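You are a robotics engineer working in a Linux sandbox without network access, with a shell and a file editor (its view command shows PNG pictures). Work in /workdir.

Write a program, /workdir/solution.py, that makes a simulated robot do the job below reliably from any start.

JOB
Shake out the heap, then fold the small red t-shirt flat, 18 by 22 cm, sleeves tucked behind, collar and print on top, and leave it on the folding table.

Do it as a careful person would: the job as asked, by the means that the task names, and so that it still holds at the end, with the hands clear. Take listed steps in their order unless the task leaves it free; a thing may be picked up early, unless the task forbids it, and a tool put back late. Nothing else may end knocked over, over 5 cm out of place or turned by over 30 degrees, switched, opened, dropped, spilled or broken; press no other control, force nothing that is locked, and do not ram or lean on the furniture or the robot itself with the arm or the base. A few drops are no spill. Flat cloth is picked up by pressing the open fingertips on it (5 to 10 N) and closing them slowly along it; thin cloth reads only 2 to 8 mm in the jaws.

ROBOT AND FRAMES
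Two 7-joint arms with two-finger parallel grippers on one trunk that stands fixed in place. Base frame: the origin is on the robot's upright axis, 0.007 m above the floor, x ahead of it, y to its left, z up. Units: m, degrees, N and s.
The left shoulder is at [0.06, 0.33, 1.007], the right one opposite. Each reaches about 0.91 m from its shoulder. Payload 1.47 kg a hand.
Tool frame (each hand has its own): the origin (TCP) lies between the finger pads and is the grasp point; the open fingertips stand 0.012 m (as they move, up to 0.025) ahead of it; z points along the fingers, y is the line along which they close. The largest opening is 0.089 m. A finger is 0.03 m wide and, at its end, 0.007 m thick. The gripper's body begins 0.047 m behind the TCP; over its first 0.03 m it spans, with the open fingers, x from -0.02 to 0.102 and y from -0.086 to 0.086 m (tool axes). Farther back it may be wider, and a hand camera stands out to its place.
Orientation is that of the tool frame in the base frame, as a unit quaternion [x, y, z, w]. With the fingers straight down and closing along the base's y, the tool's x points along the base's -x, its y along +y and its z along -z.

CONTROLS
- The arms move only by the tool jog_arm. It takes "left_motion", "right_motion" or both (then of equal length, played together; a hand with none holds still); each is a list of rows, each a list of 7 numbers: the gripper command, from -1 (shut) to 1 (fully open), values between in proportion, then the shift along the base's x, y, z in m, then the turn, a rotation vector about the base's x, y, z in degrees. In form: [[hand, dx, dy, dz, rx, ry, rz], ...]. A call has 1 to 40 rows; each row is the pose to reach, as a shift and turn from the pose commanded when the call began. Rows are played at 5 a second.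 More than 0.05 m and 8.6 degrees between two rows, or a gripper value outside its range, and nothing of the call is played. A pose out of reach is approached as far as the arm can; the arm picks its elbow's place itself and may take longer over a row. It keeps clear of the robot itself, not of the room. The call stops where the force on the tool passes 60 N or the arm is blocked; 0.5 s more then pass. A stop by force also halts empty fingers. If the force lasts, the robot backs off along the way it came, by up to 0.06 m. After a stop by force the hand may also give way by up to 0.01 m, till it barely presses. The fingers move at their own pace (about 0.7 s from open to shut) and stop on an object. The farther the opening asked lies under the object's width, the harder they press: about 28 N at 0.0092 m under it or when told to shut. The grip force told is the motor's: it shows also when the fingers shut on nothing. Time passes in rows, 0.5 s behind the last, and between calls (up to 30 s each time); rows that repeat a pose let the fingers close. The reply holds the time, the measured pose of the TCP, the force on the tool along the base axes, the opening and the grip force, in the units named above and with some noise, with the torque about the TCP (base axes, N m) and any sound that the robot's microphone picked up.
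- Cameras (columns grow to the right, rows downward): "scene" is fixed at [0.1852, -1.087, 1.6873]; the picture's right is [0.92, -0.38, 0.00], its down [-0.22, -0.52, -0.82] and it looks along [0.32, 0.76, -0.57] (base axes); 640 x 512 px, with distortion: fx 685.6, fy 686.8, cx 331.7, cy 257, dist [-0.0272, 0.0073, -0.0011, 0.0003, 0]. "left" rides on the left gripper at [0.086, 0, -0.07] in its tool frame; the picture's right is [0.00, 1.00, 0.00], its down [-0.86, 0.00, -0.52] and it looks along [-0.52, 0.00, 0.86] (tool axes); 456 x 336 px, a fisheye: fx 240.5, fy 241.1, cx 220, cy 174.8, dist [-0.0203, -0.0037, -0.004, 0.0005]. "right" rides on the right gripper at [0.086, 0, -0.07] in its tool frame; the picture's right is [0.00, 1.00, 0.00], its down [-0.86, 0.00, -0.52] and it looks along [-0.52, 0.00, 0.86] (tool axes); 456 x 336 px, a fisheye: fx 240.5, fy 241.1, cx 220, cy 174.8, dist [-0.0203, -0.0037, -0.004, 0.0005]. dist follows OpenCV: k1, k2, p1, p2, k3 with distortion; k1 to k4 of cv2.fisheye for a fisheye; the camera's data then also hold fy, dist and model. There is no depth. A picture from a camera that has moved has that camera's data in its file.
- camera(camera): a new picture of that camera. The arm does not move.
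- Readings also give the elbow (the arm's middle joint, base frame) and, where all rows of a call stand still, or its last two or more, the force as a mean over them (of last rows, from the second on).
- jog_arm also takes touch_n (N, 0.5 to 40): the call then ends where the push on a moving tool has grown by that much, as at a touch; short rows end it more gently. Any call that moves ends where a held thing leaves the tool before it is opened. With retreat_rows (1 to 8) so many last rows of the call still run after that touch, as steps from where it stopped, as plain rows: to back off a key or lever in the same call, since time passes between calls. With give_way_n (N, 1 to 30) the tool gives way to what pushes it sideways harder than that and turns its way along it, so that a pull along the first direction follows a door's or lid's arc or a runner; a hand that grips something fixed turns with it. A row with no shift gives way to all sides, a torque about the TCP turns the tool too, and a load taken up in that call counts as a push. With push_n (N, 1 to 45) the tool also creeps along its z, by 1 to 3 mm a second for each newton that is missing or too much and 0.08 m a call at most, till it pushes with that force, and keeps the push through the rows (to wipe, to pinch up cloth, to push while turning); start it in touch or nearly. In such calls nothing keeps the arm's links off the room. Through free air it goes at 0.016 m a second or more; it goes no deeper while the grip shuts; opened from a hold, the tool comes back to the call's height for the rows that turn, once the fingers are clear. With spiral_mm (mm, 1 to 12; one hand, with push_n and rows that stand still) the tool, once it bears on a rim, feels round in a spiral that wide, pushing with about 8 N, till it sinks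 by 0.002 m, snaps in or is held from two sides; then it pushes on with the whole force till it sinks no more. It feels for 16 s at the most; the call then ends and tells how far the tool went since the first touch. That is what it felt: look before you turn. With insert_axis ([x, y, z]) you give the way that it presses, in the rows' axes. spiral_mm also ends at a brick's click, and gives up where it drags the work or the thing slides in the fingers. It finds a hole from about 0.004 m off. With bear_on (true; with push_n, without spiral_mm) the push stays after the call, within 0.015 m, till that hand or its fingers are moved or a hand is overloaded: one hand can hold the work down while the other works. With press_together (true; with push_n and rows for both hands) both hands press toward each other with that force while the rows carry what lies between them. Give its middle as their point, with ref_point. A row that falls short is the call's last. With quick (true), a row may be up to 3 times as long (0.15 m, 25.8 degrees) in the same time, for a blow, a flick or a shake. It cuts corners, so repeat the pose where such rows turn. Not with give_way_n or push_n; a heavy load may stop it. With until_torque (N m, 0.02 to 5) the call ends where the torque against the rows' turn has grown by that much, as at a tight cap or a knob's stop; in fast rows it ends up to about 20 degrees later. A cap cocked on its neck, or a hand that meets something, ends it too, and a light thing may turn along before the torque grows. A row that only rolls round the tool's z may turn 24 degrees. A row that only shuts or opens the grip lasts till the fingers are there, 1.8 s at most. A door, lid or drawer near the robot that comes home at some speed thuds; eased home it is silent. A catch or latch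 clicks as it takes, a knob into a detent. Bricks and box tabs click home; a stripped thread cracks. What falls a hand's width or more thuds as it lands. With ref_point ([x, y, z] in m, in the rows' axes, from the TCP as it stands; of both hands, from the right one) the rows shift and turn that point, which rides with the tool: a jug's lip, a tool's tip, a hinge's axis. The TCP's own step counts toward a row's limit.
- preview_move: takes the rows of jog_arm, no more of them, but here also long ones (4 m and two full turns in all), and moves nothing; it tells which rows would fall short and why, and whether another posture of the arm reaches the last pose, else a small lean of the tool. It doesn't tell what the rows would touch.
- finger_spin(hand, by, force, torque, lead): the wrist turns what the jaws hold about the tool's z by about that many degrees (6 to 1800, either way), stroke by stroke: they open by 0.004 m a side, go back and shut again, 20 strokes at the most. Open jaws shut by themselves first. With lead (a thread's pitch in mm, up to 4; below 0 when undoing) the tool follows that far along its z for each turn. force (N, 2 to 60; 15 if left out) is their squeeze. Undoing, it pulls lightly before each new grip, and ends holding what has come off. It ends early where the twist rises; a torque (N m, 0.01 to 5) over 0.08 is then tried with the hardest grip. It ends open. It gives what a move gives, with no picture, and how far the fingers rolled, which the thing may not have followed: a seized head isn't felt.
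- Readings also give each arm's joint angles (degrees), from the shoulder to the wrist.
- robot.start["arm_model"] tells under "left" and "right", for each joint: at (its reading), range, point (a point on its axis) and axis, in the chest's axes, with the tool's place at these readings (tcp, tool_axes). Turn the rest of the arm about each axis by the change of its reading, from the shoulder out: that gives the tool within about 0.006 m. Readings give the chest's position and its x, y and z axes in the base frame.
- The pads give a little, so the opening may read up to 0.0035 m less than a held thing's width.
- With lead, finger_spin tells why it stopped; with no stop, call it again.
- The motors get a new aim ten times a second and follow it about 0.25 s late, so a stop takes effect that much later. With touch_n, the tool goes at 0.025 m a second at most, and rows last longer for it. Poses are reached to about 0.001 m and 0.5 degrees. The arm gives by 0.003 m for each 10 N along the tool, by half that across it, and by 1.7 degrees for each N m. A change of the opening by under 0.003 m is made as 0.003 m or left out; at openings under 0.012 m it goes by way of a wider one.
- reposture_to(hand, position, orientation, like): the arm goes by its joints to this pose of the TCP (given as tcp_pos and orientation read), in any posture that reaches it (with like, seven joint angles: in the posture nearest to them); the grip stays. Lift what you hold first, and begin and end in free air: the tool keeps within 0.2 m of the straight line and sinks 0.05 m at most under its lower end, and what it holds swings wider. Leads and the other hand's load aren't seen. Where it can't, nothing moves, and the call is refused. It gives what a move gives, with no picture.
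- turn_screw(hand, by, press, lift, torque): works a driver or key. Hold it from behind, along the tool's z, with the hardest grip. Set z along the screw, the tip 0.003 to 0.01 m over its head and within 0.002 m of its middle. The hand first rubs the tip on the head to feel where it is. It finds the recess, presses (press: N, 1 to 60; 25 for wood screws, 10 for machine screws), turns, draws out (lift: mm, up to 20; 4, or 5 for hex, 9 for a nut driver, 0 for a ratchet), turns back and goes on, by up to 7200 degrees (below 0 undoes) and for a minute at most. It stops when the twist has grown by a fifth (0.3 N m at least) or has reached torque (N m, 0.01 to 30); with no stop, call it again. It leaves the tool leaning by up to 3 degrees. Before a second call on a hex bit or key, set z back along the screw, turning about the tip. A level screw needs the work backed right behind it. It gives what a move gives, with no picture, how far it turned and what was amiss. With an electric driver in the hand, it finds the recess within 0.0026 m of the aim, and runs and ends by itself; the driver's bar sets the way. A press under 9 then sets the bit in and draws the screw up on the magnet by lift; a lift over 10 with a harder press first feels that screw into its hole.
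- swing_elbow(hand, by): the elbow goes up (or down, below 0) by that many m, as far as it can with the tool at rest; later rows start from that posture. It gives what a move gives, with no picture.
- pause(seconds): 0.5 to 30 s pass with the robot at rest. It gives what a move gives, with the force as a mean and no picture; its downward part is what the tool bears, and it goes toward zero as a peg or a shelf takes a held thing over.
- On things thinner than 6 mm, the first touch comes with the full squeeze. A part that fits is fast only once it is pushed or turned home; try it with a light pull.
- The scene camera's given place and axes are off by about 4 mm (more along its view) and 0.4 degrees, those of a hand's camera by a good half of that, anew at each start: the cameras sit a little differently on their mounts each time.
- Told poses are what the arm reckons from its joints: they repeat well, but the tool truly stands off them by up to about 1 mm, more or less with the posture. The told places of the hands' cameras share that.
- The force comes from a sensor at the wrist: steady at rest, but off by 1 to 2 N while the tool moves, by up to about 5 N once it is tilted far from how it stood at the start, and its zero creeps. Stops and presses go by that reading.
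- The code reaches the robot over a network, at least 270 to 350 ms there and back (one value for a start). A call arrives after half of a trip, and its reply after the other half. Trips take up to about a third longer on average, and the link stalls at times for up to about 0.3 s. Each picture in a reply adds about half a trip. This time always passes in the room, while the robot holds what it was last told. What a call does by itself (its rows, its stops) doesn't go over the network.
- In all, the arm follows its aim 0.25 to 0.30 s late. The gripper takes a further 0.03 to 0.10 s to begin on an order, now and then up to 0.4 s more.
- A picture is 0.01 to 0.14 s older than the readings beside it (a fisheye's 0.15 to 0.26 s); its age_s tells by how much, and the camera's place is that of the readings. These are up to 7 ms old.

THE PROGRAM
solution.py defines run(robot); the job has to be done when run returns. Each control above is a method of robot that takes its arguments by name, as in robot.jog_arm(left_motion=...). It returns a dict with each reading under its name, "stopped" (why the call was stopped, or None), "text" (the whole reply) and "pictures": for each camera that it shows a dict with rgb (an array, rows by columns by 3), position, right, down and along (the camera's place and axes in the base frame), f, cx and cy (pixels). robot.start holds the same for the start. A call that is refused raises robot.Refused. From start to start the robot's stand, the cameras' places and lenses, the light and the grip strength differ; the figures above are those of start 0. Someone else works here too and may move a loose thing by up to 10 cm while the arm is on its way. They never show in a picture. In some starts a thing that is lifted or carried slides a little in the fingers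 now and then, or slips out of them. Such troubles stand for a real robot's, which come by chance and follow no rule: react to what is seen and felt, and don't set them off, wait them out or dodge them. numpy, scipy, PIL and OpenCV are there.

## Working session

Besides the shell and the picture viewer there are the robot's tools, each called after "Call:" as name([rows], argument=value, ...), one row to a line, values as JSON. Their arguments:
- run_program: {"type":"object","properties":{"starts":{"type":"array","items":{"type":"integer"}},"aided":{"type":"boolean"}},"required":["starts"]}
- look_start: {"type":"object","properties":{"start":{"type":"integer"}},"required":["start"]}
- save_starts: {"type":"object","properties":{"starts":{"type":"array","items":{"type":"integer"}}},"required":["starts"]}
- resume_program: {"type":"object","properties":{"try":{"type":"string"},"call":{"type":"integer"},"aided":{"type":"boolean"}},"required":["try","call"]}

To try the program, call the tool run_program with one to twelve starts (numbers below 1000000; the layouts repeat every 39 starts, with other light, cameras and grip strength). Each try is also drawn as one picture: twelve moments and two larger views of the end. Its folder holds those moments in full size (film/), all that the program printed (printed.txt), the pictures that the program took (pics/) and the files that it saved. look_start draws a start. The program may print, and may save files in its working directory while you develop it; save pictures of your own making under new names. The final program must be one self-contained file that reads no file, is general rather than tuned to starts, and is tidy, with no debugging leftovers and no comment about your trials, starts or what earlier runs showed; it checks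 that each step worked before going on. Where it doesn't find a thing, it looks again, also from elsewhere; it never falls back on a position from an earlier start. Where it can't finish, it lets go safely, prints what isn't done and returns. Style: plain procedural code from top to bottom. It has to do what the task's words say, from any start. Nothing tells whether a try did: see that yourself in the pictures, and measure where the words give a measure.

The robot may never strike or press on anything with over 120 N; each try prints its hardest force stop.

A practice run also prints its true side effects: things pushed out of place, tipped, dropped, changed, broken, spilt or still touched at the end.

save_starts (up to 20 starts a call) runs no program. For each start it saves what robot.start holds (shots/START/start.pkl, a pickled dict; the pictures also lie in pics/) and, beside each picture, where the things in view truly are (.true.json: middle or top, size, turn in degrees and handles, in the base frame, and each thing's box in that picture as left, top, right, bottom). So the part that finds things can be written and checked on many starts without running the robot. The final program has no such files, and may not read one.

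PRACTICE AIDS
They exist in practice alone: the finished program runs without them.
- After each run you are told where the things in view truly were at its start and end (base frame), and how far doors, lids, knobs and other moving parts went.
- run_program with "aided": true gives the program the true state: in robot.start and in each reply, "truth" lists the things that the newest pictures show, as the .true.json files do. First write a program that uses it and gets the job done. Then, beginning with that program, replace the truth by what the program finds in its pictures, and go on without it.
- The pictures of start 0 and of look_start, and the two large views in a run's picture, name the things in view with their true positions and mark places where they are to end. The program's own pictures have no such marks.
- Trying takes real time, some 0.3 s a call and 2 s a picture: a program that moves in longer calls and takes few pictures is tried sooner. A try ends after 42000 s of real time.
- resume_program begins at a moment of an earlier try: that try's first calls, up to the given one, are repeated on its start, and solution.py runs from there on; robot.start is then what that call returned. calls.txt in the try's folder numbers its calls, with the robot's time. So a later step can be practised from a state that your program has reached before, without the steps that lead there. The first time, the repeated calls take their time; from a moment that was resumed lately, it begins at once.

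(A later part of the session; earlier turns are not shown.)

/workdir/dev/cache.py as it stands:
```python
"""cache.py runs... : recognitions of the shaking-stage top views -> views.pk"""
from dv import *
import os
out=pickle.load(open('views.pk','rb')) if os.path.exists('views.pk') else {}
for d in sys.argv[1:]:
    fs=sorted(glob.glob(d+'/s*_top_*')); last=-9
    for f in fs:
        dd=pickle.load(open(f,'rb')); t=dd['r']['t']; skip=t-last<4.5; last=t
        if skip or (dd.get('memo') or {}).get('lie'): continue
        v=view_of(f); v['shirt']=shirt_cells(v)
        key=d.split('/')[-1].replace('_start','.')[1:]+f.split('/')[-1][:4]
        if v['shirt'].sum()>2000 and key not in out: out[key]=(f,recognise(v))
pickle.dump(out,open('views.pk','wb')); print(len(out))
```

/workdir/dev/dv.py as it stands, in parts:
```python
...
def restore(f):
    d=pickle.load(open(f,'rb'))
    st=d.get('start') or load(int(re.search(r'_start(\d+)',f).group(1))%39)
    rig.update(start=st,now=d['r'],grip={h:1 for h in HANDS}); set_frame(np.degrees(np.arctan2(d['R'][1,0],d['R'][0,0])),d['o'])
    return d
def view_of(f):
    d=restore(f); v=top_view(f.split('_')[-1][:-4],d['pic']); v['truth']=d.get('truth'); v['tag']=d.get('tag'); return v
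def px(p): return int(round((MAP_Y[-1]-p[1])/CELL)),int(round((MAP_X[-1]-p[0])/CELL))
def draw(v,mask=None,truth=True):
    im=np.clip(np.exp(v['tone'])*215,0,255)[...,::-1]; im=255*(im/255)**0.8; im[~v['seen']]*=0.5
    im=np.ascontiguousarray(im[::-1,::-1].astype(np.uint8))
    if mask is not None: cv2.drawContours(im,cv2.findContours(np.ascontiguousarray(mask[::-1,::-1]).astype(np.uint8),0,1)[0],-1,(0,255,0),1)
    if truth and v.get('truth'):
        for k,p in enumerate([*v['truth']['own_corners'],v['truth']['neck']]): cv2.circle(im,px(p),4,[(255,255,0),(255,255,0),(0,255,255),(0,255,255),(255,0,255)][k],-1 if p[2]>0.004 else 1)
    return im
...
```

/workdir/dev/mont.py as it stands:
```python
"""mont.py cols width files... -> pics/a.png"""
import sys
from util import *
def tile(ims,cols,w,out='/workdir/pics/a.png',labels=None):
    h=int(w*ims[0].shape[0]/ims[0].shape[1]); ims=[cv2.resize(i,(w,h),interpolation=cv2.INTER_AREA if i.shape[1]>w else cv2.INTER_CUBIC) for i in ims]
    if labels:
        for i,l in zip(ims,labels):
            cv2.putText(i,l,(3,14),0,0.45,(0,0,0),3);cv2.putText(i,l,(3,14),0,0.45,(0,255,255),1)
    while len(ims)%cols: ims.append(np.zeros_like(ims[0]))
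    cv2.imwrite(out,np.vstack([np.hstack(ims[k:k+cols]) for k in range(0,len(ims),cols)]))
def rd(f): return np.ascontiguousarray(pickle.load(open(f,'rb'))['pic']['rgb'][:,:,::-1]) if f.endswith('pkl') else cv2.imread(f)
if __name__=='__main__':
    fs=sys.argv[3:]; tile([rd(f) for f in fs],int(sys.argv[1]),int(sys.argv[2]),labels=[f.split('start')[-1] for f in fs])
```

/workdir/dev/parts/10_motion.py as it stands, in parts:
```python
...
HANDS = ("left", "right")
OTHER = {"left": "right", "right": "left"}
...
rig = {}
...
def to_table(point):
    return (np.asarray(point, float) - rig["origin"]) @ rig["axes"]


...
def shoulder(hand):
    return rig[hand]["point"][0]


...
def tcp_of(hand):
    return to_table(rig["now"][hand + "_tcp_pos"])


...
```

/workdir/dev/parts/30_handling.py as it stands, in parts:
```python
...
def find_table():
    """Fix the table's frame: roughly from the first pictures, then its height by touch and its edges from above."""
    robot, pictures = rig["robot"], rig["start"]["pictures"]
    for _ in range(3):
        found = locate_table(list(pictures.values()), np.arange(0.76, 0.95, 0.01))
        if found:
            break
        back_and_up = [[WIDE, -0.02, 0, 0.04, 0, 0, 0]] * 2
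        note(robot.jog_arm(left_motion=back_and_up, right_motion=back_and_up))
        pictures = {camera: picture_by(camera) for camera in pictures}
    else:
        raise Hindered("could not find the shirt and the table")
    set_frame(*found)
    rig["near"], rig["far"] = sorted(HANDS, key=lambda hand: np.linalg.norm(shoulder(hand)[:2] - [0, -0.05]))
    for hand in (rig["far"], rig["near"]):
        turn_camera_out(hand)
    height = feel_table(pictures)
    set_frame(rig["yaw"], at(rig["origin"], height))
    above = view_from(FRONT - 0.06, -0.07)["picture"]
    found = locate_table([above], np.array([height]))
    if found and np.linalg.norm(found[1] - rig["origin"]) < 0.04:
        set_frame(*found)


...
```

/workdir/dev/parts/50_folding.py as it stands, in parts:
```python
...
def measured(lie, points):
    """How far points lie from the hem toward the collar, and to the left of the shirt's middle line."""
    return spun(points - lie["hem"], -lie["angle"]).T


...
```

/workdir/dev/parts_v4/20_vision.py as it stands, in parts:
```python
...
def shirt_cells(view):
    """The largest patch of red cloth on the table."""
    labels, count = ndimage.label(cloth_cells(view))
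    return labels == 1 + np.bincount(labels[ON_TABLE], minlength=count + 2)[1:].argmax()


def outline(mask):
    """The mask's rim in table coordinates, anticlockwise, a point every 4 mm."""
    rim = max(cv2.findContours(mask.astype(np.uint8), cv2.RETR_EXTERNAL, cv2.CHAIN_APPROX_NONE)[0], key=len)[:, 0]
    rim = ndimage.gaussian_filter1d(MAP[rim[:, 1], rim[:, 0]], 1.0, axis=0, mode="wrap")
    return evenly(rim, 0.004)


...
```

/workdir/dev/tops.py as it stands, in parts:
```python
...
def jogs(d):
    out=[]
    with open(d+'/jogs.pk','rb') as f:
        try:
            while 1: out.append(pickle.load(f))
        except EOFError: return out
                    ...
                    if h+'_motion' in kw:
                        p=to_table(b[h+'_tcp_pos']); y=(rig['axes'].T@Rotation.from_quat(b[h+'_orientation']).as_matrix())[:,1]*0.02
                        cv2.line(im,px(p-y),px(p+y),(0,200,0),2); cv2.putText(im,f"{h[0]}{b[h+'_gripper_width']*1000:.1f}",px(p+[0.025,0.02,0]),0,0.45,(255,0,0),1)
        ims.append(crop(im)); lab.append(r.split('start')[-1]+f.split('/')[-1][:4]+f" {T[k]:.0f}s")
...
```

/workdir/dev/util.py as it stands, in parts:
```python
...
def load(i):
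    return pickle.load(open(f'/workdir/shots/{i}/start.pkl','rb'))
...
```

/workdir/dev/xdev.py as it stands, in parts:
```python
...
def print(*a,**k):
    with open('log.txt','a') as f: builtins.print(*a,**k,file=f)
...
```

View /workdir/pics/b.png

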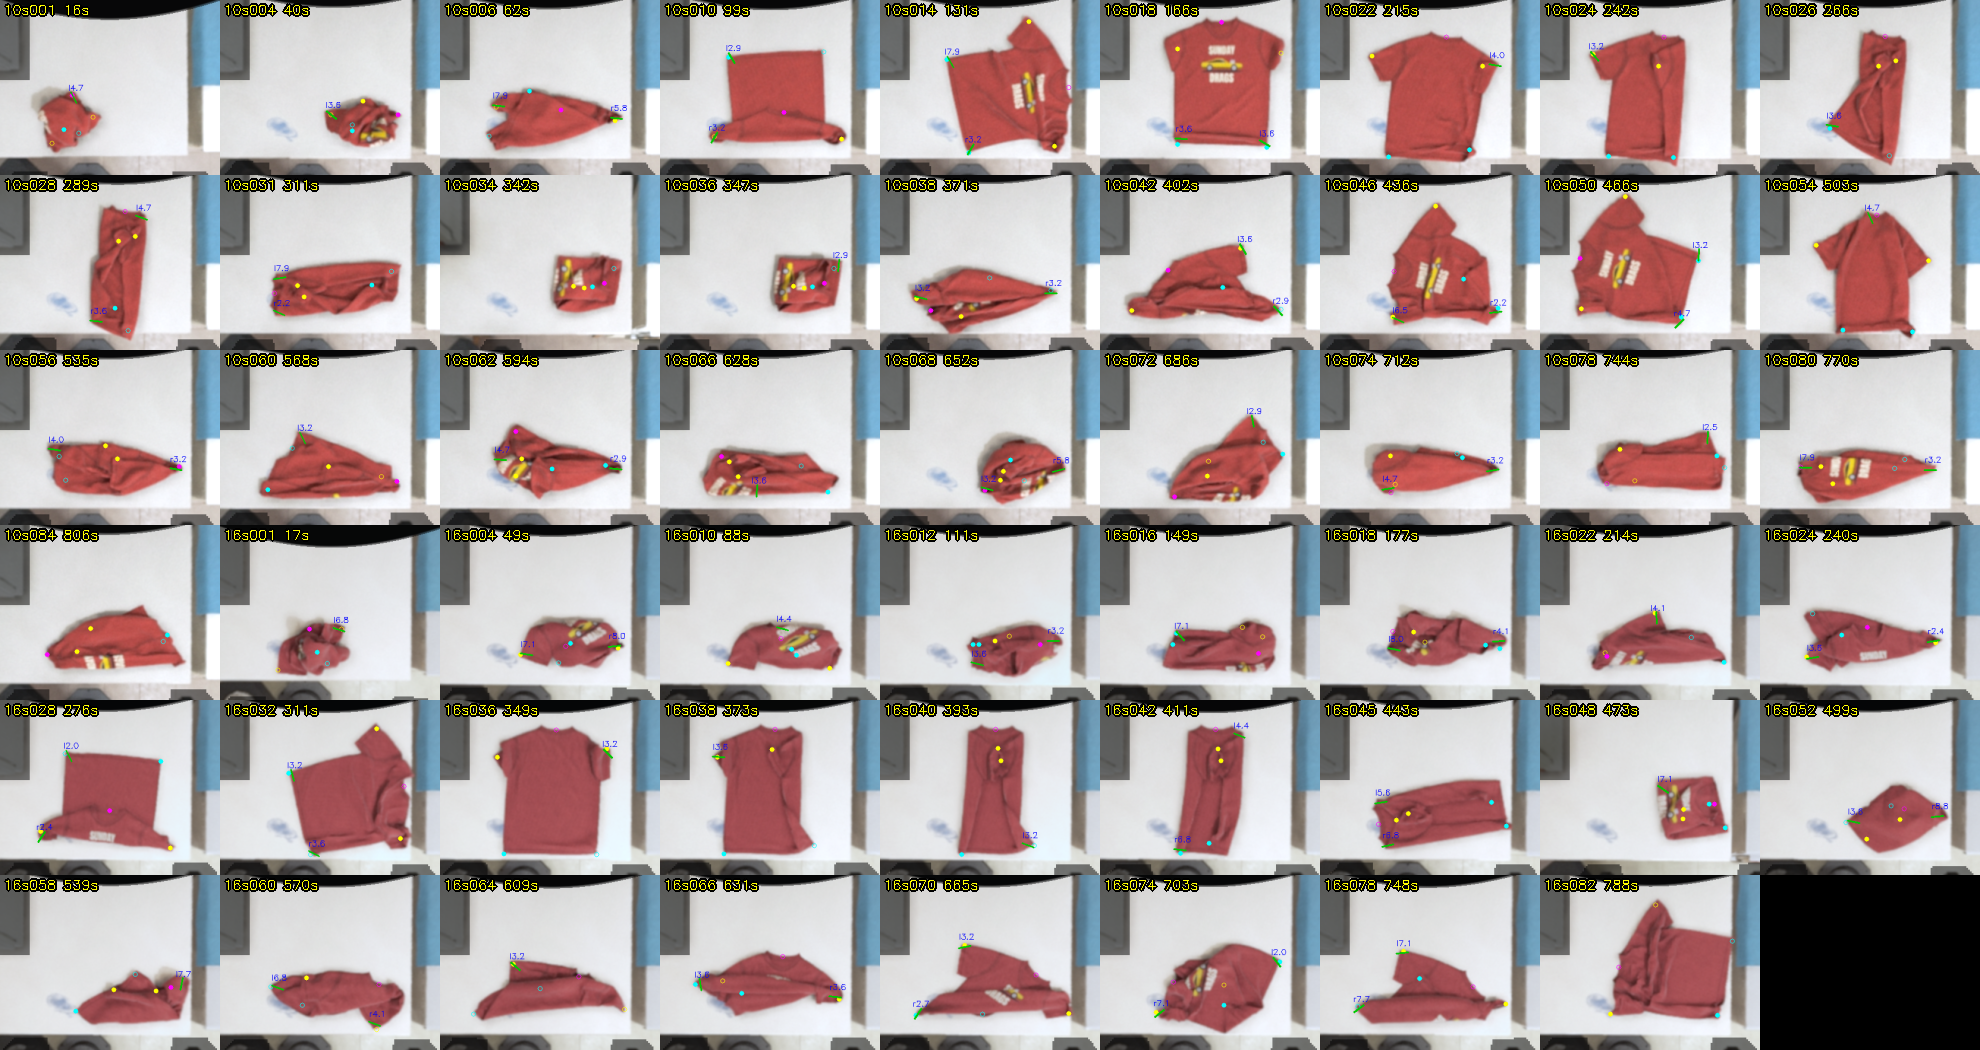

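View /workdir/pics/a.png

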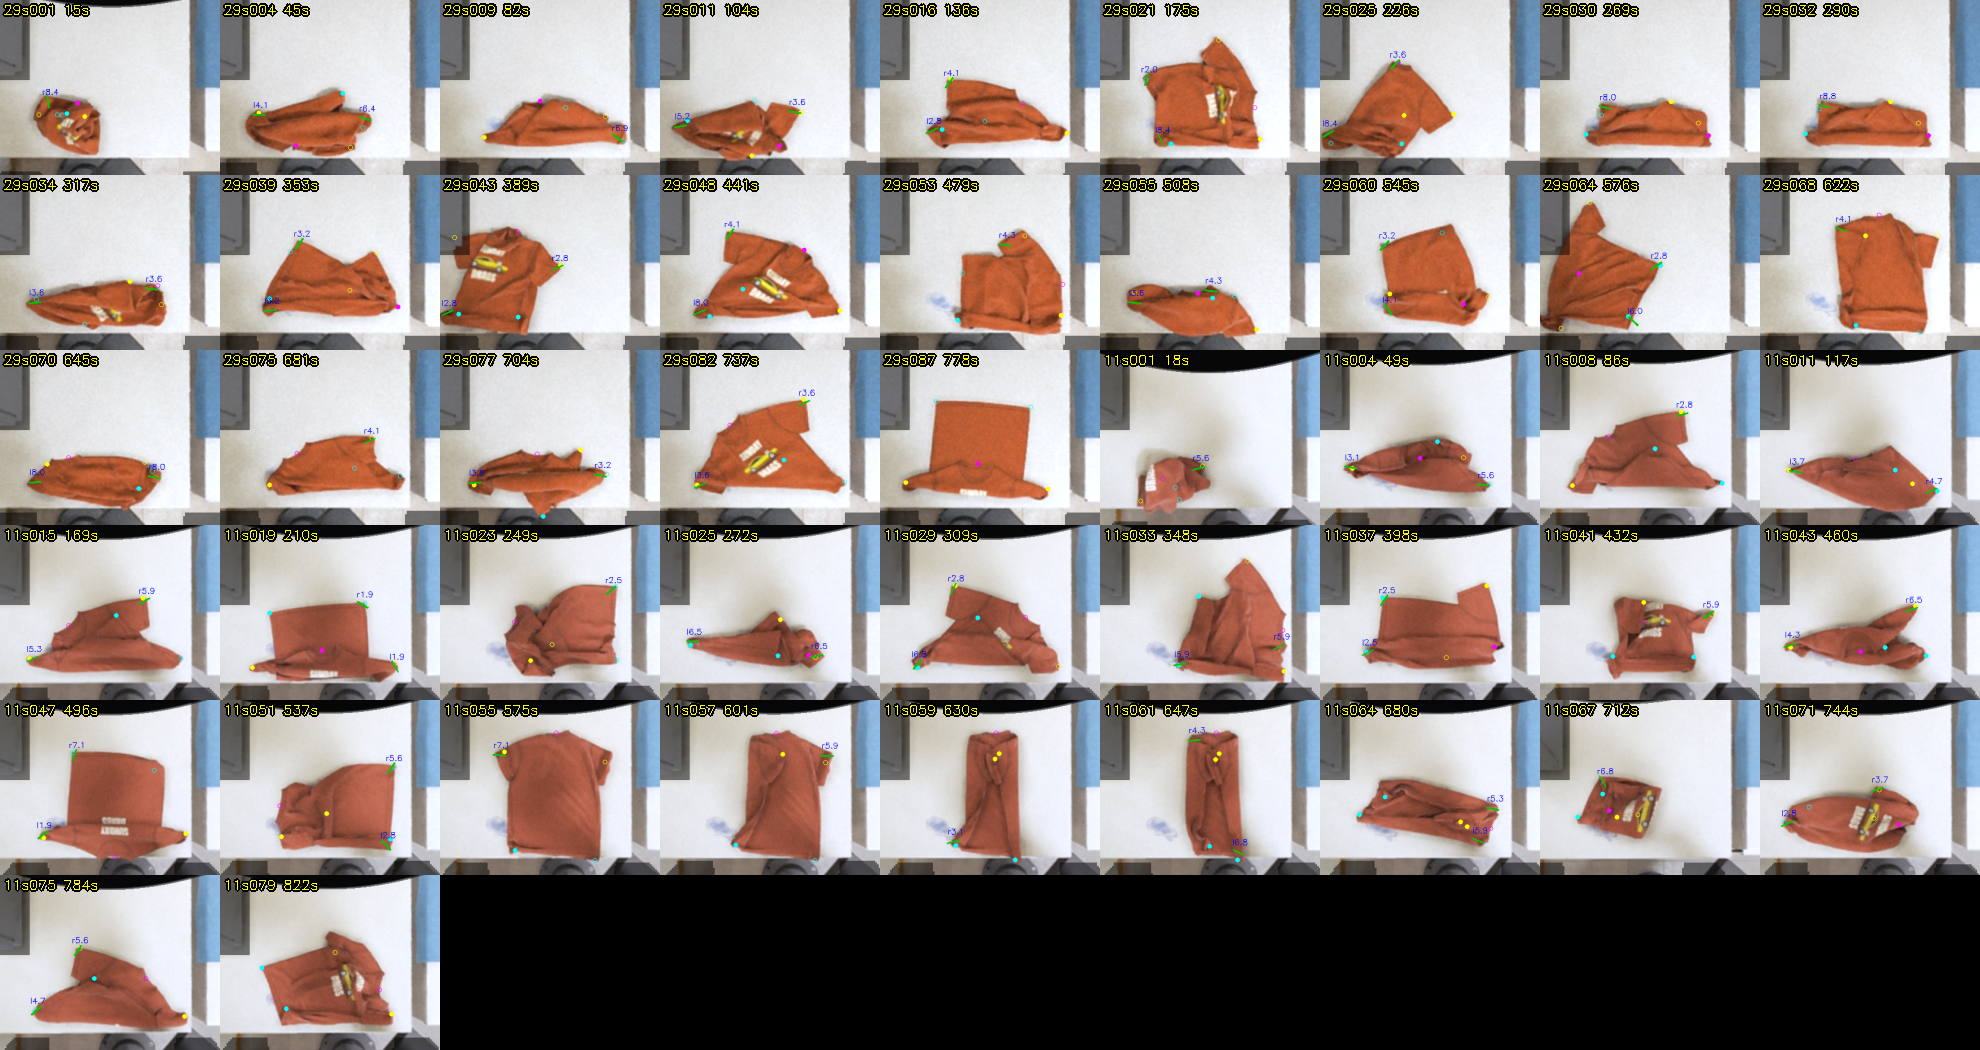

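```bash
cd /workdir/dev && (python3 cache.py ../runs/023_start* >/dev/null &) ; cat > t52.py <<'E'
"""per throw: pinch distance to true corners"""
from dv import *
from tops import jogs
N=['H','h','T','t','N']
for d in sys.argv[1:]:
    J=jogs(d); fs=sorted(glob.glob(d+'/s*_top_*')); D=[pickle.load(open(f,'rb')) for f in fs]; T=[x['r']['t'] for x in D]+[1e9]
    K=[k for k in range(len(fs)) if not(k and T[k]-T[k-1]<7)]; out=[]
    restore(fs[-1]); near,far=sorted(HANDS, key=lambda hand: np.linalg.norm(shoulder(hand)[:2] - [0, -0.05]))
    for k,n in zip(K,K[1:]):
        if (D[n].get('memo') or {}).get('lie'):
            if out and out[-1]!='FOLD': out.append('FOLD')
            continue
        tr=D[k]['truth']
        if not tr or not D[n]['truth']: continue
        C=np.vstack([tr['own_corners'],tr['neck']])[:,:2]; s={};gap=''
        for a,kw,b in J:
            if T[k]<b['t']<T[n]:
                if 'push_n' in kw:
                    for h in HANDS:
                        if h+'_motion' in kw:
                            p=to_table(b[h+'_tcp_pos'])[:2]; e=np.linalg.norm(C-p,axis=1); s[h]=f"{N[e.argmin()]}{e.min()*100:.0f}"+('*' if b[h+'_gripper_width']>0.005 else '')
                if 'touch_n' in kw and 'left_motion' in kw and 'right_motion' in kw: gap=f"/{100*np.linalg.norm(np.subtract(b['left_tcp_pos'],b['right_tcp_pos'])):.0f}"
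        out.append(f"{s.get(far,'')}{s.get(near,'')}{gap}>{D[n]['truth']['lies_open']*100:.0f}")
    print(d.split('start')[-1],far[0],' '.join(out))
E
python3 t52.py ../runs/023_start*
```

```text
10 r N2>20 t0>39 t1*T1*/44>70 T0h1/33>88 h1H1*/32>91 H2h2/30>91 FOLD H2>41 H1T2/51>53 H1t1/35>67 H2t2*/38>82 H2h2/27>71 N2>40 N1H3/46>47 h5>39 h4T7/45>37 T8>28 h12*N1/30>45 H8>31 H11N2/38>43 H7>37 h9N2*/44>44
11 l T2*>39 T1H2*/52>56 t1>43 t2h2/52>52 t1*T1*/49>59 T1h1/42>58 H2>31 H1*T1*/49>56 H1*t1/35>66 H0*N6*/43>63 H0h1/28>43 T1*>36 T1t2*/47>76 T1h1*/39>63 h3H1*/29>85 FOLD h4*>46 h1t1/50>54 h1T1*/37>64
12 l t4>20 H4>19 N2>24 N11*>21 h4>26 h8*t5/31>47 N1*>41 T7>39 H1>35 T1>37 H6>38 N6>32 H3>34 t3*>35 T1>39 T5>37 T1H2*/52>72 t1>37 t1>36 h3>35 h4N6*/45>48 H1>39 t4*>37
16 r T2*>29 T1*t2*/35>33 N3>26 N5H7/33>34 h2*>34 h2N6*/42>35 T2>40 T1t2/47>68 t2H2/34>82 H1h1/30>90 FOLD t10*>31 N11*h3/32>31 N4*>39 t2h2*/49>41 T1>45 T2H2/51>49 H1t1/40>54 t1*h1/52>47 h1*T1*/32>76
17 l t1*>22 H4>32 T1*t7*/39>27 t1*>39 t2*h3/48>47 T2>41 T1H2*/49>55 H5t1/33>69 t1T1/44>67 T2h2*/32>74 h2*H2/29>97 FOLD h2*>49 h1*t3/51>22 N2>28 N3*h2/39>37 H2>36 H1*T2/50>49 H1t1*/36>58
18 r T1*>37 T2*H2*/49>60 H1t1/33>81 H2*h0/26>68 T1>40 T1*H2*/50>48 t1>37 t1T1*/46>67 T1*h1/31>88 h2H1/31>62 H1*t1/35>82 H1*h1/31>92 FOLD H2*>38 H1T2*/49>52 H1t1/36>69 H5t3/39>71 t4T10/44>66 t1H1/37>73
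19 l t1*>38 t4*T2/41>58 t4*H1/26>49 H2*h2/27>96 h5H2>40 H3*T10/43>58 H1*t2/34>89 FOLD t13*>27 N9*H1*/29>48 H2*t1/32>87 H3*h1/32>35 h2N8*/44>50 T1>41 T2H1*/47>33 t10*>31 H12*T2/41>41
21 l N2*>26 h2>40 h2t1*/47>70 h1*T1/37>91 h1*H1/29>89 FOLD h1*>35 h1*N4*/46>41 H2*>33 H2T2*/50>60 H2t2/37>90 H3*h1/30>85 h3H3*/29>88 FOLD >24 t6>29 h5*t3*/43>67 h5T1/42>85
22 r N5*>33 N6h5/44>41 H7>39 H6*T2*/43>44 t2>41 t1*T1/45>68 T0h2/34>85 h2H2*/32>90 H2*h1/28>85 H1*h3*/28>94 FOLD t11*>30 N9*h3*/33>34 T2*>26 T1*t9*/36>75 T0h1/36>76 h1H2/29>89 H2*h2/30>84 FOLD
29 l t5*>41 t1h3*/49>37 h2*>37 h3*t2/49>45 h4T1/32>69 h4*H0/27>51 h3*N1/39>34 H3*>35 H2*>37 H1N2/43>55 H4h4/29>64 H4T1/49>64 H4*t1/35>63 T8>37 T4h3/29>60 T5h0/29>66 h2*H1/25>74 T9>39 T7*H2*/44>42 t1>40 t1h2/49>66 t1T1/50>72
7 l t2*>31 t3*h2/36>29 h2*>39 h2t1*/49>56 h1T1/33>66 h1N5*/45>80 h1H1/32>83 FOLD T5*>24 T9*H2*/28>27 N2*>45 N3*H2/47>55 h2*>38 h2*t2/49>59 h0T1/36>73 h3H1/23>47 t2>40 t2*h1*/50>58
8 l h9>21 h6*>29 h10t2/40>69 h9*T10/31>66 h1*T2/32>85 h1*H1/29>78 FOLD T11*>29 T7*H2/37>35 H2*N2/46>73 H2h1/31>84 h3H2>41 H2T2/51>48 H1*t1/38>90 FOLD N4>37 N3*h1*/39>61
```

```bash
cd /workdir/dev && for s in 8 19; do grep -B6 "lost hold" ../runs/023_start$s/log.txt | cut -c1-150; done; grep -h -E "slide" ../runs/023_start*/log.txt | cut -c1-110 | head -30
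```

```text
   pair -1.029 [-0.059, 0.21] [-0.09, -0.082] None
   shift [0.002, -0.004] 0.041
   shift [-0.002, -0.002] 0.012
389s/4089 pinch l[-0.056, 0.205, 0.035]w8.4 r[-0.09, -0.081, 0.028]w3.2
394s/4169 stretch l[-0.111, 0.121, 0.424]w7.6 r[-0.112, -0.24, 0.424]w3.2
398s/4231 stretch l[-0.111, 0.125, 0.424]w0.0 r[-0.111, -0.245, 0.424]w3.2
   HINDERED lost hold of the cloth (left reach [-0.125, 0.207, 0.171])
--
   lie 0.777 True up 2.552 [-0.163, -0.018] 0.967 area 0.124
   pair 1.470 [-0.153, -0.139] [-0.181, 0.117] [[0.005, 0.125], [-0.012, -0.14]]
   shift [-0.004, 0.0] 0.027
492s/4972 pinch r[-0.178, 0.117, 0.025]w2.8
   shift [0.024, 0.024] 0.294
505s/5126 pinch l[-0.128, -0.115, 0.027]w0.0 r[0.014, -0.278, 0.105]w2.8
   HINDERED lost hold of the cloth (left reach [-0.191, 0.009, 0.382])
   lie 1.216 True up 1.950 [-0.171, -0.062] 1.032 area 0.145
   pair 0.896 [-0.16, -0.21] [-0.171, 0.075] [[0.006, 0.144], [0.005, -0.134]]
   shift [0.002, -0.004] 0.014
168s/1728 pinch r[-0.167, 0.072, 0.026]w3.1
   shift [0.024, 0.024] 0.150
180s/1924 pinch l[-0.135, -0.185, 0.028]w0.0 r[0.022, -0.365, 0.106]w3.1
   HINDERED lost hold of the cloth (left room [-0.237, 0.168, 0.34])
--
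   pair 2.108 [-0.133, 0.012] [0.125, 0.117] [[0.068, -0.14], [0.006, 0.131]]
   shift [-0.006, -0.004] 0.019
629s/5546 pinch r[0.121, 0.112, 0.029]w2.8
   shift [-0.018, -0.012] 0.174
647s/5766 pinch l[-0.149, -0.0, 0.029]w8.4 r[-0.056, -0.205, 0.104]w2.8
653s/5824 stretch l[-0.113, 0.098, 0.424]w0.0 r[-0.109, -0.217, 0.427]w2.8
   HINDERED lost hold of the cloth (arms [-0.133, 0.012, 0.085])
   slide () None None None
   slide () None None None
   slide () None (left reach [0.121, 0.129, 0.125]) None
   slide () None (arms [0.195, -0.075, 0.13]) None
   slide () None (left room [0.088, 0.141, 0.125]) None
   slide () None (right reach [-0.255, -0.26, 0.43]) None
   slide () None (left room [0.117, 0.205, 0.36]) None
   slide () None (left room [0.1, 0.127, 0.258]) None
   slide () None (left room [0.102, 0.137, 0.125]) None
   slide () None (left room [-0.109, 0.108, 0.292]) None
   slide () None (left room [0.077, 0.143, 0.125]) None
   slide (0.280) [-0.131, 0.009, 0.042] (arms [-0.151, -0.271, 0.042]) [ -8 -23 -12 151  -5  68  79]
   slide (0.120) [-0.135, 0.01, 0.042] (right reach [-0.047, -0.209, 0.063]) [-33 -24  13 152   5  69  36]
   slide (0.100) [-0.134, 0.009, 0.042] (right reach [-0.052, -0.073, 0.105]) [-33 -24  12 152   5  69  64]
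   slide () None (left room [0.093, 0.143, 0.26]) None
```

```bash
cd /workdir/dev && cat > t53.py <<'E'
"""close-ups of the far hand after making way"""
from dv import *
from tops import jogs
ims=[];lab=[]
for d in sys.argv[1:]:
    J=jogs(d)
    for f in sorted(glob.glob(d+'/s*_near_*')):
        dd=pickle.load(open(f,'rb')); h=f.split('_')[-1][:-4]; r=dd['r']
        if r[h+'_gripper_width']>0.05 and r[OTHER[h]+'_gripper_width']<0.012:
            v=view_of(f); im=draw(v); b=[b for a,k,b in J if 'push_n' in k and b['t']>r['t']][0]
            p=to_table(b[h+'_tcp_pos']); y=(rig['axes'].T@Rotation.from_quat(b[h+'_orientation']).as_matrix())[:,1]*0.02
            cv2.line(im,px(p-y),px(p+y),(0,200,0),1); cv2.circle(im,px(tcp_of(OTHER[h])),5,(255,0,0),-1)
            ims.append(im[130:340,230:530]); lab.append(d.split('start')[-1]+f.split('/')[-1][:4]+f" w{b[h+'_gripper_width']*1000:.1f}")
tile(ims,5,360,labels=lab)
E
python3 t53.py ../runs/023_start{8,19,21,10,22,29,11,17}
```

```text
(no output)
```

View /workdir/pics/a.png

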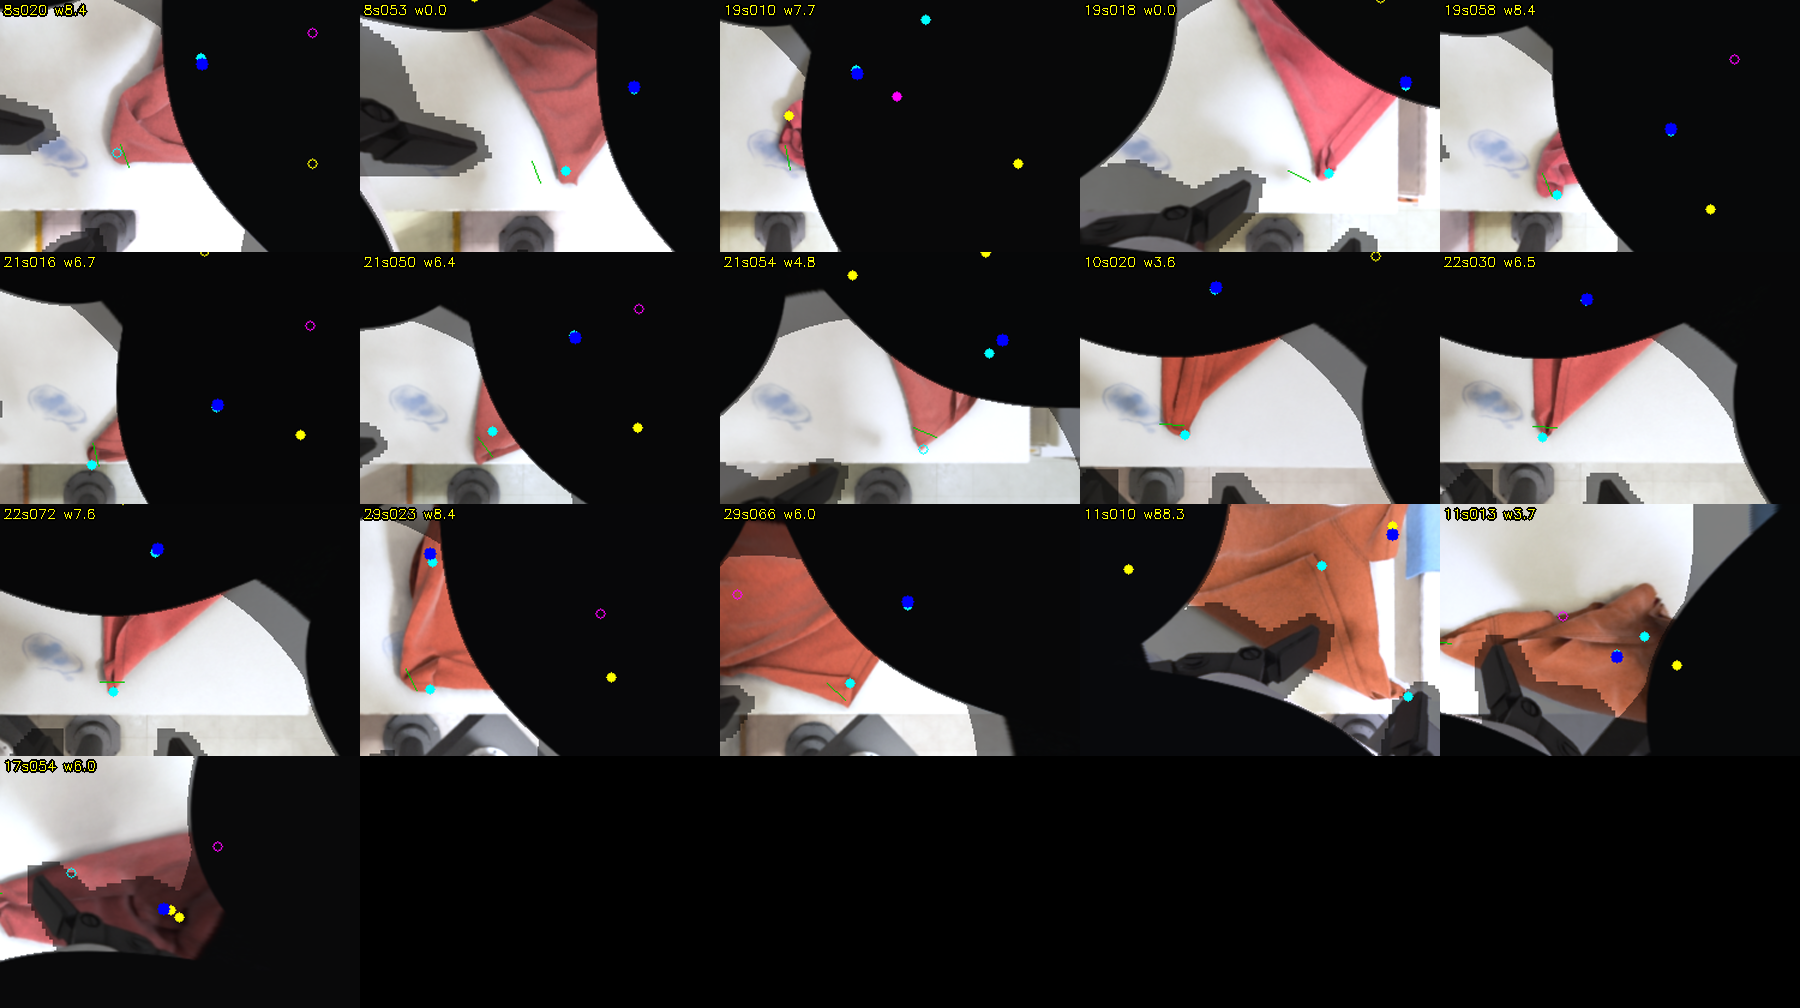

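```bash
cd /workdir/dev && cat > t54.py <<'E'
"""flap folds: crease vs the hand's way"""
from dv import *
from tops import jogs
rows=[]
for d in sys.argv[1:]:
    J=jogs(d); fs=sorted(glob.glob(d+'/s*_top_*')); D=[pickle.load(open(f,'rb')) for f in fs]; T=[x['r']['t'] for x in D]
    K=[k for k in range(len(fs)) if not(k and T[k]-T[k-1]<7)]
    for k,n in zip(K,K[1:]):
        m=D[n].get('memo') or {}
        if not m.get('lie') or m['flaps']<=(D[k].get('memo') or {}).get('flaps',0): continue
        lie=m['lie']; v0=view_of(fs[k]); r0=outline(shirt_cells(v0)); v1=view_of(fs[n]); r1=outline(shirt_cells(v1))
        i=[i for i,(a,kw,b) in enumerate(J) if T[k]<b['t']<T[n] and 'push_n' in kw][0]; h=[h for h in HANDS if h+'_motion' in J[i][1]][0]
        def tip(b): return (to_table(b[h+'_tcp_pos'])+0.02*(rig['axes'].T@Rotation.from_quat(b[h+'_orientation']).as_matrix())[:,2])[:2]
        (l0,a0),(l1,a1)=measured(lie,tip(J[i][2])),measured(lie,tip(J[i+1][2])); s=np.sign(a0)
        al,a=measured(lie,r0); e=(s*a)[abs(al-l0)<0.03].max()
        al,a=measured(lie,r1); c=[(s*a)[abs(al-x)<0.01].max(initial=0) for x in ((0.25,0.31,0.37) if l0>0.2 else (0.04,0.1,0.16))]
        nk=s*(measured(lie,v1['truth']['neck'][:2])[1]-measured(lie,v0['truth']['neck'][:2])[1])
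        rows.append((l0>0.2,s*(a0-a1),f"{d[-13:].split('/')[-1].replace('_start','.')}{fs[k].split('/')[-1][:4]} along {l0:.2f} edge {e:.3f} pinch {s*a0:.3f} w{J[i][2][h+'_gripper_width']*1000:.0f} travel {s*(a0-a1):.3f} mid {s*(a0+a1)/2:.3f} crease-mid {np.round(1000*(np.array(c)-s*(a0+a1)/2)).astype(int)} neck {nk*1000:.0f}"))
for r in sorted(rows): print(r[2])
E
python3 t54.py ../runs/023_start* ../runs/022_start{1,4,15}
```

```text
023.19s034 along 0.01 edge 0.099 pinch 0.098 w3 travel 0.056 mid 0.070 crease-mid [1 6 7] neck 0
022.4s030 along 0.03 edge 0.107 pinch 0.097 w9 travel 0.056 mid 0.069 crease-mid [ 9 14 13] neck 0
022.1s032 along 0.02 edge 0.104 pinch 0.092 w5 travel 0.057 mid 0.064 crease-mid [ 9 21 23] neck -2
023.22s078 along 0.01 edge 0.113 pinch 0.102 w6 travel 0.062 mid 0.071 crease-mid [-4  9 15] neck 0
023.21s022 along 0.01 edge 0.117 pinch 0.110 w3 travel 0.064 mid 0.078 crease-mid [10 17 18] neck 0
023.18s048 along 0.03 edge 0.124 pinch 0.112 w6 travel 0.084 mid 0.070 crease-mid [-4  2 13] neck 0
023.22s080 along 0.01 edge 0.137 pinch 0.114 w4 travel 0.109 mid 0.059 crease-mid [ 5 19 26] neck -0
023.11s059 along 0.04 edge 0.138 pinch 0.131 w3 travel 0.113 mid 0.074 crease-mid [-2 14 15] neck 0
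023.17s044 along 0.08 edge 0.117 pinch 0.105 w3 travel 0.117 mid 0.047 crease-mid [1 8 7] neck -0
023.8s026 along 0.03 edge 0.140 pinch 0.126 w8 travel 0.119 mid 0.066 crease-mid [ 7 22 29] neck 0
023.16s040 along 0.03 edge 0.145 pinch 0.129 w3 travel 0.126 mid 0.066 crease-mid [ 8 21 29] neck -0
023.8s028 along 0.02 edge 0.149 pinch 0.140 w3 travel 0.128 mid 0.076 crease-mid [-1  9 15] neck -0
023.10s026 along 0.08 edge 0.146 pinch 0.134 w4 travel 0.131 mid 0.068 crease-mid [-6  5 10] neck 0
023.22s040 along 0.04 edge 0.152 pinch 0.141 w6 travel 0.143 mid 0.069 crease-mid [-12  -5   0] neck 0
022.1s030 along 0.04 edge 0.150 pinch 0.140 w4 travel 0.144 mid 0.068 crease-mid [-5  0 12] neck 1
023.21s060 along 0.02 edge 0.163 pinch 0.153 w3 travel 0.161 mid 0.072 crease-mid [-2 12 19] neck 0
023.7s032 along 0.03 edge 0.164 pinch 0.145 w4 travel 0.163 mid 0.064 crease-mid [ 4 16 26] neck 0
023.8s068 along 0.08 edge 0.170 pinch 0.164 w2 travel 0.176 mid 0.075 crease-mid [-9  0 15] neck 0
023.22s038 along 0.36 edge 0.160 pinch 0.140 w3 travel 0.115 mid 0.082 crease-mid [ 4  8 -3] neck 13
023.18s046 along 0.34 edge 0.158 pinch 0.144 w5 travel 0.120 mid 0.084 crease-mid [ 0 -6 -6] neck -2
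023.8s066 along 0.35 edge 0.169 pinch 0.158 w4 travel 0.138 mid 0.089 crease-mid [  7  -8 -18] neck -18
022.1s028 along 0.36 edge 0.161 pinch 0.152 w4 travel 0.143 mid 0.081 crease-mid [  2  -5 -14] neck -10
023.21s020 along 0.29 edge 0.178 pinch 0.164 w4 travel 0.159 mid 0.084 crease-mid [-6 -5  8] neck 1
022.1s026 along 0.36 edge 0.172 pinch 0.157 w6 travel 0.161 mid 0.076 crease-mid [ 4 -3 -4] neck -3
023.22s076 along 0.33 edge 0.184 pinch 0.169 w7 travel 0.174 mid 0.082 crease-mid [ -8 -10 -14] neck -12
023.8s022 along 0.33 edge 0.184 pinch 0.174 w3 travel 0.177 mid 0.085 crease-mid [11  9  4] neck 6
023.7s030 along 0.33 edge 0.190 pinch 0.182 w5 travel 0.180 mid 0.092 crease-mid [6 5 3] neck 3
023.11s057 along 0.34 edge 0.189 pinch 0.174 w6 travel 0.185 mid 0.082 crease-mid [-5 -6 -8] neck -0
023.16s036 along 0.35 edge 0.189 pinch 0.186 w3 travel 0.186 mid 0.093 crease-mid [0 0 0] neck -3
022.4s028 along 0.33 edge 0.186 pinch 0.176 w8 travel 0.189 mid 0.081 crease-mid [-1 -3 -9] neck -5
023.8s024 along 0.33 edge 0.196 pinch 0.186 w4 travel 0.191 mid 0.090 crease-mid [-5 -4 -6] neck -5
023.10s022 along 0.35 edge 0.190 pinch 0.183 w4 travel 0.191 mid 0.088 crease-mid [  0  -4 -10] neck -8
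023.19s029 along 0.35 edge 0.189 pinch 0.172 w8 travel 0.192 mid 0.077 crease-mid [ -3 -10 -14] neck -13
023.22s074 along 0.34 edge 0.196 pinch 0.194 w3 travel 0.203 mid 0.092 crease-mid [ -6 -11 -20] neck 1
023.16s038 along 0.32 edge 0.198 pinch 0.186 w4 travel 0.205 mid 0.083 crease-mid [7 5 5] neck -3
023.11s055 along 0.34 edge 0.200 pinch 0.190 w7 travel 0.210 mid 0.084 crease-mid [7 7 6] neck -2
023.7s028 along 0.27 edge 0.209 pinch 0.196 w5 travel 0.226 mid 0.083 crease-mid [ 3  3 -2] neck -2
022.15s019 along 0.33 edge 0.212 pinch 0.200 w7 travel 0.243 mid 0.078 crease-mid [ -9  -6 -10] neck -3
023.21s058 along 0.31 edge 0.230 pinch 0.219 w4 travel 0.260 mid 0.089 crease-mid [-11 -11 -10] neck -5
023.10s024 along 0.32 edge 0.232 pinch 0.224 w3 travel 0.268 mid 0.090 crease-mid [-24 -25 -24] neck -3
022.15s021 along 0.31 edge 0.225 pinch 0.194 w3 travel 0.273 mid 0.057 crease-mid [ -8 -12 -14] neck -17
023.21s056 along 0.31 edge 0.235 pinch 0.236 w2 travel 0.280 mid 0.096 crease-mid [-14 -15 -18] neck -1
023.17s042 along 0.31 edge 0.241 pinch 0.186 w5 travel 0.280 mid 0.046 crease-mid [-14 -13  -9] neck 7
023.17s040 along 0.32 edge 0.236 pinch 0.227 w2 travel 0.283 mid 0.085 crease-mid [ 1 -1 -5] neck -0
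022.4s026 along 0.31 edge 0.236 pinch 0.229 w3 travel 0.292 mid 0.082 crease-mid [ -7 -10 -11] neck 1
023.21s018 along 0.32 edge 0.244 pinch 0.235 w3 travel 0.298 mid 0.086 crease-mid [ -4 -15 -25] neck -21
023.22s036 along 0.32 edge 0.246 pinch 0.244 w2 travel 0.304 mid 0.093 crease-mid [-21 -23 -26] neck 4
023.19s027 along 0.33 edge 0.248 pinch 0.247 w2 travel 0.307 mid 0.093 crease-mid [-17 -18 -22] neck 2
023.8s064 along 0.32 edge 0.249 pinch 0.255 w3 travel 0.310 mid 0.100 crease-mid [-31 -36 -37] neck -5
023.18s044 along 0.33 edge 0.251 pinch 0.236 w6 travel 0.314 mid 0.079 crease-mid [-15 -16 -17] neck 4
```

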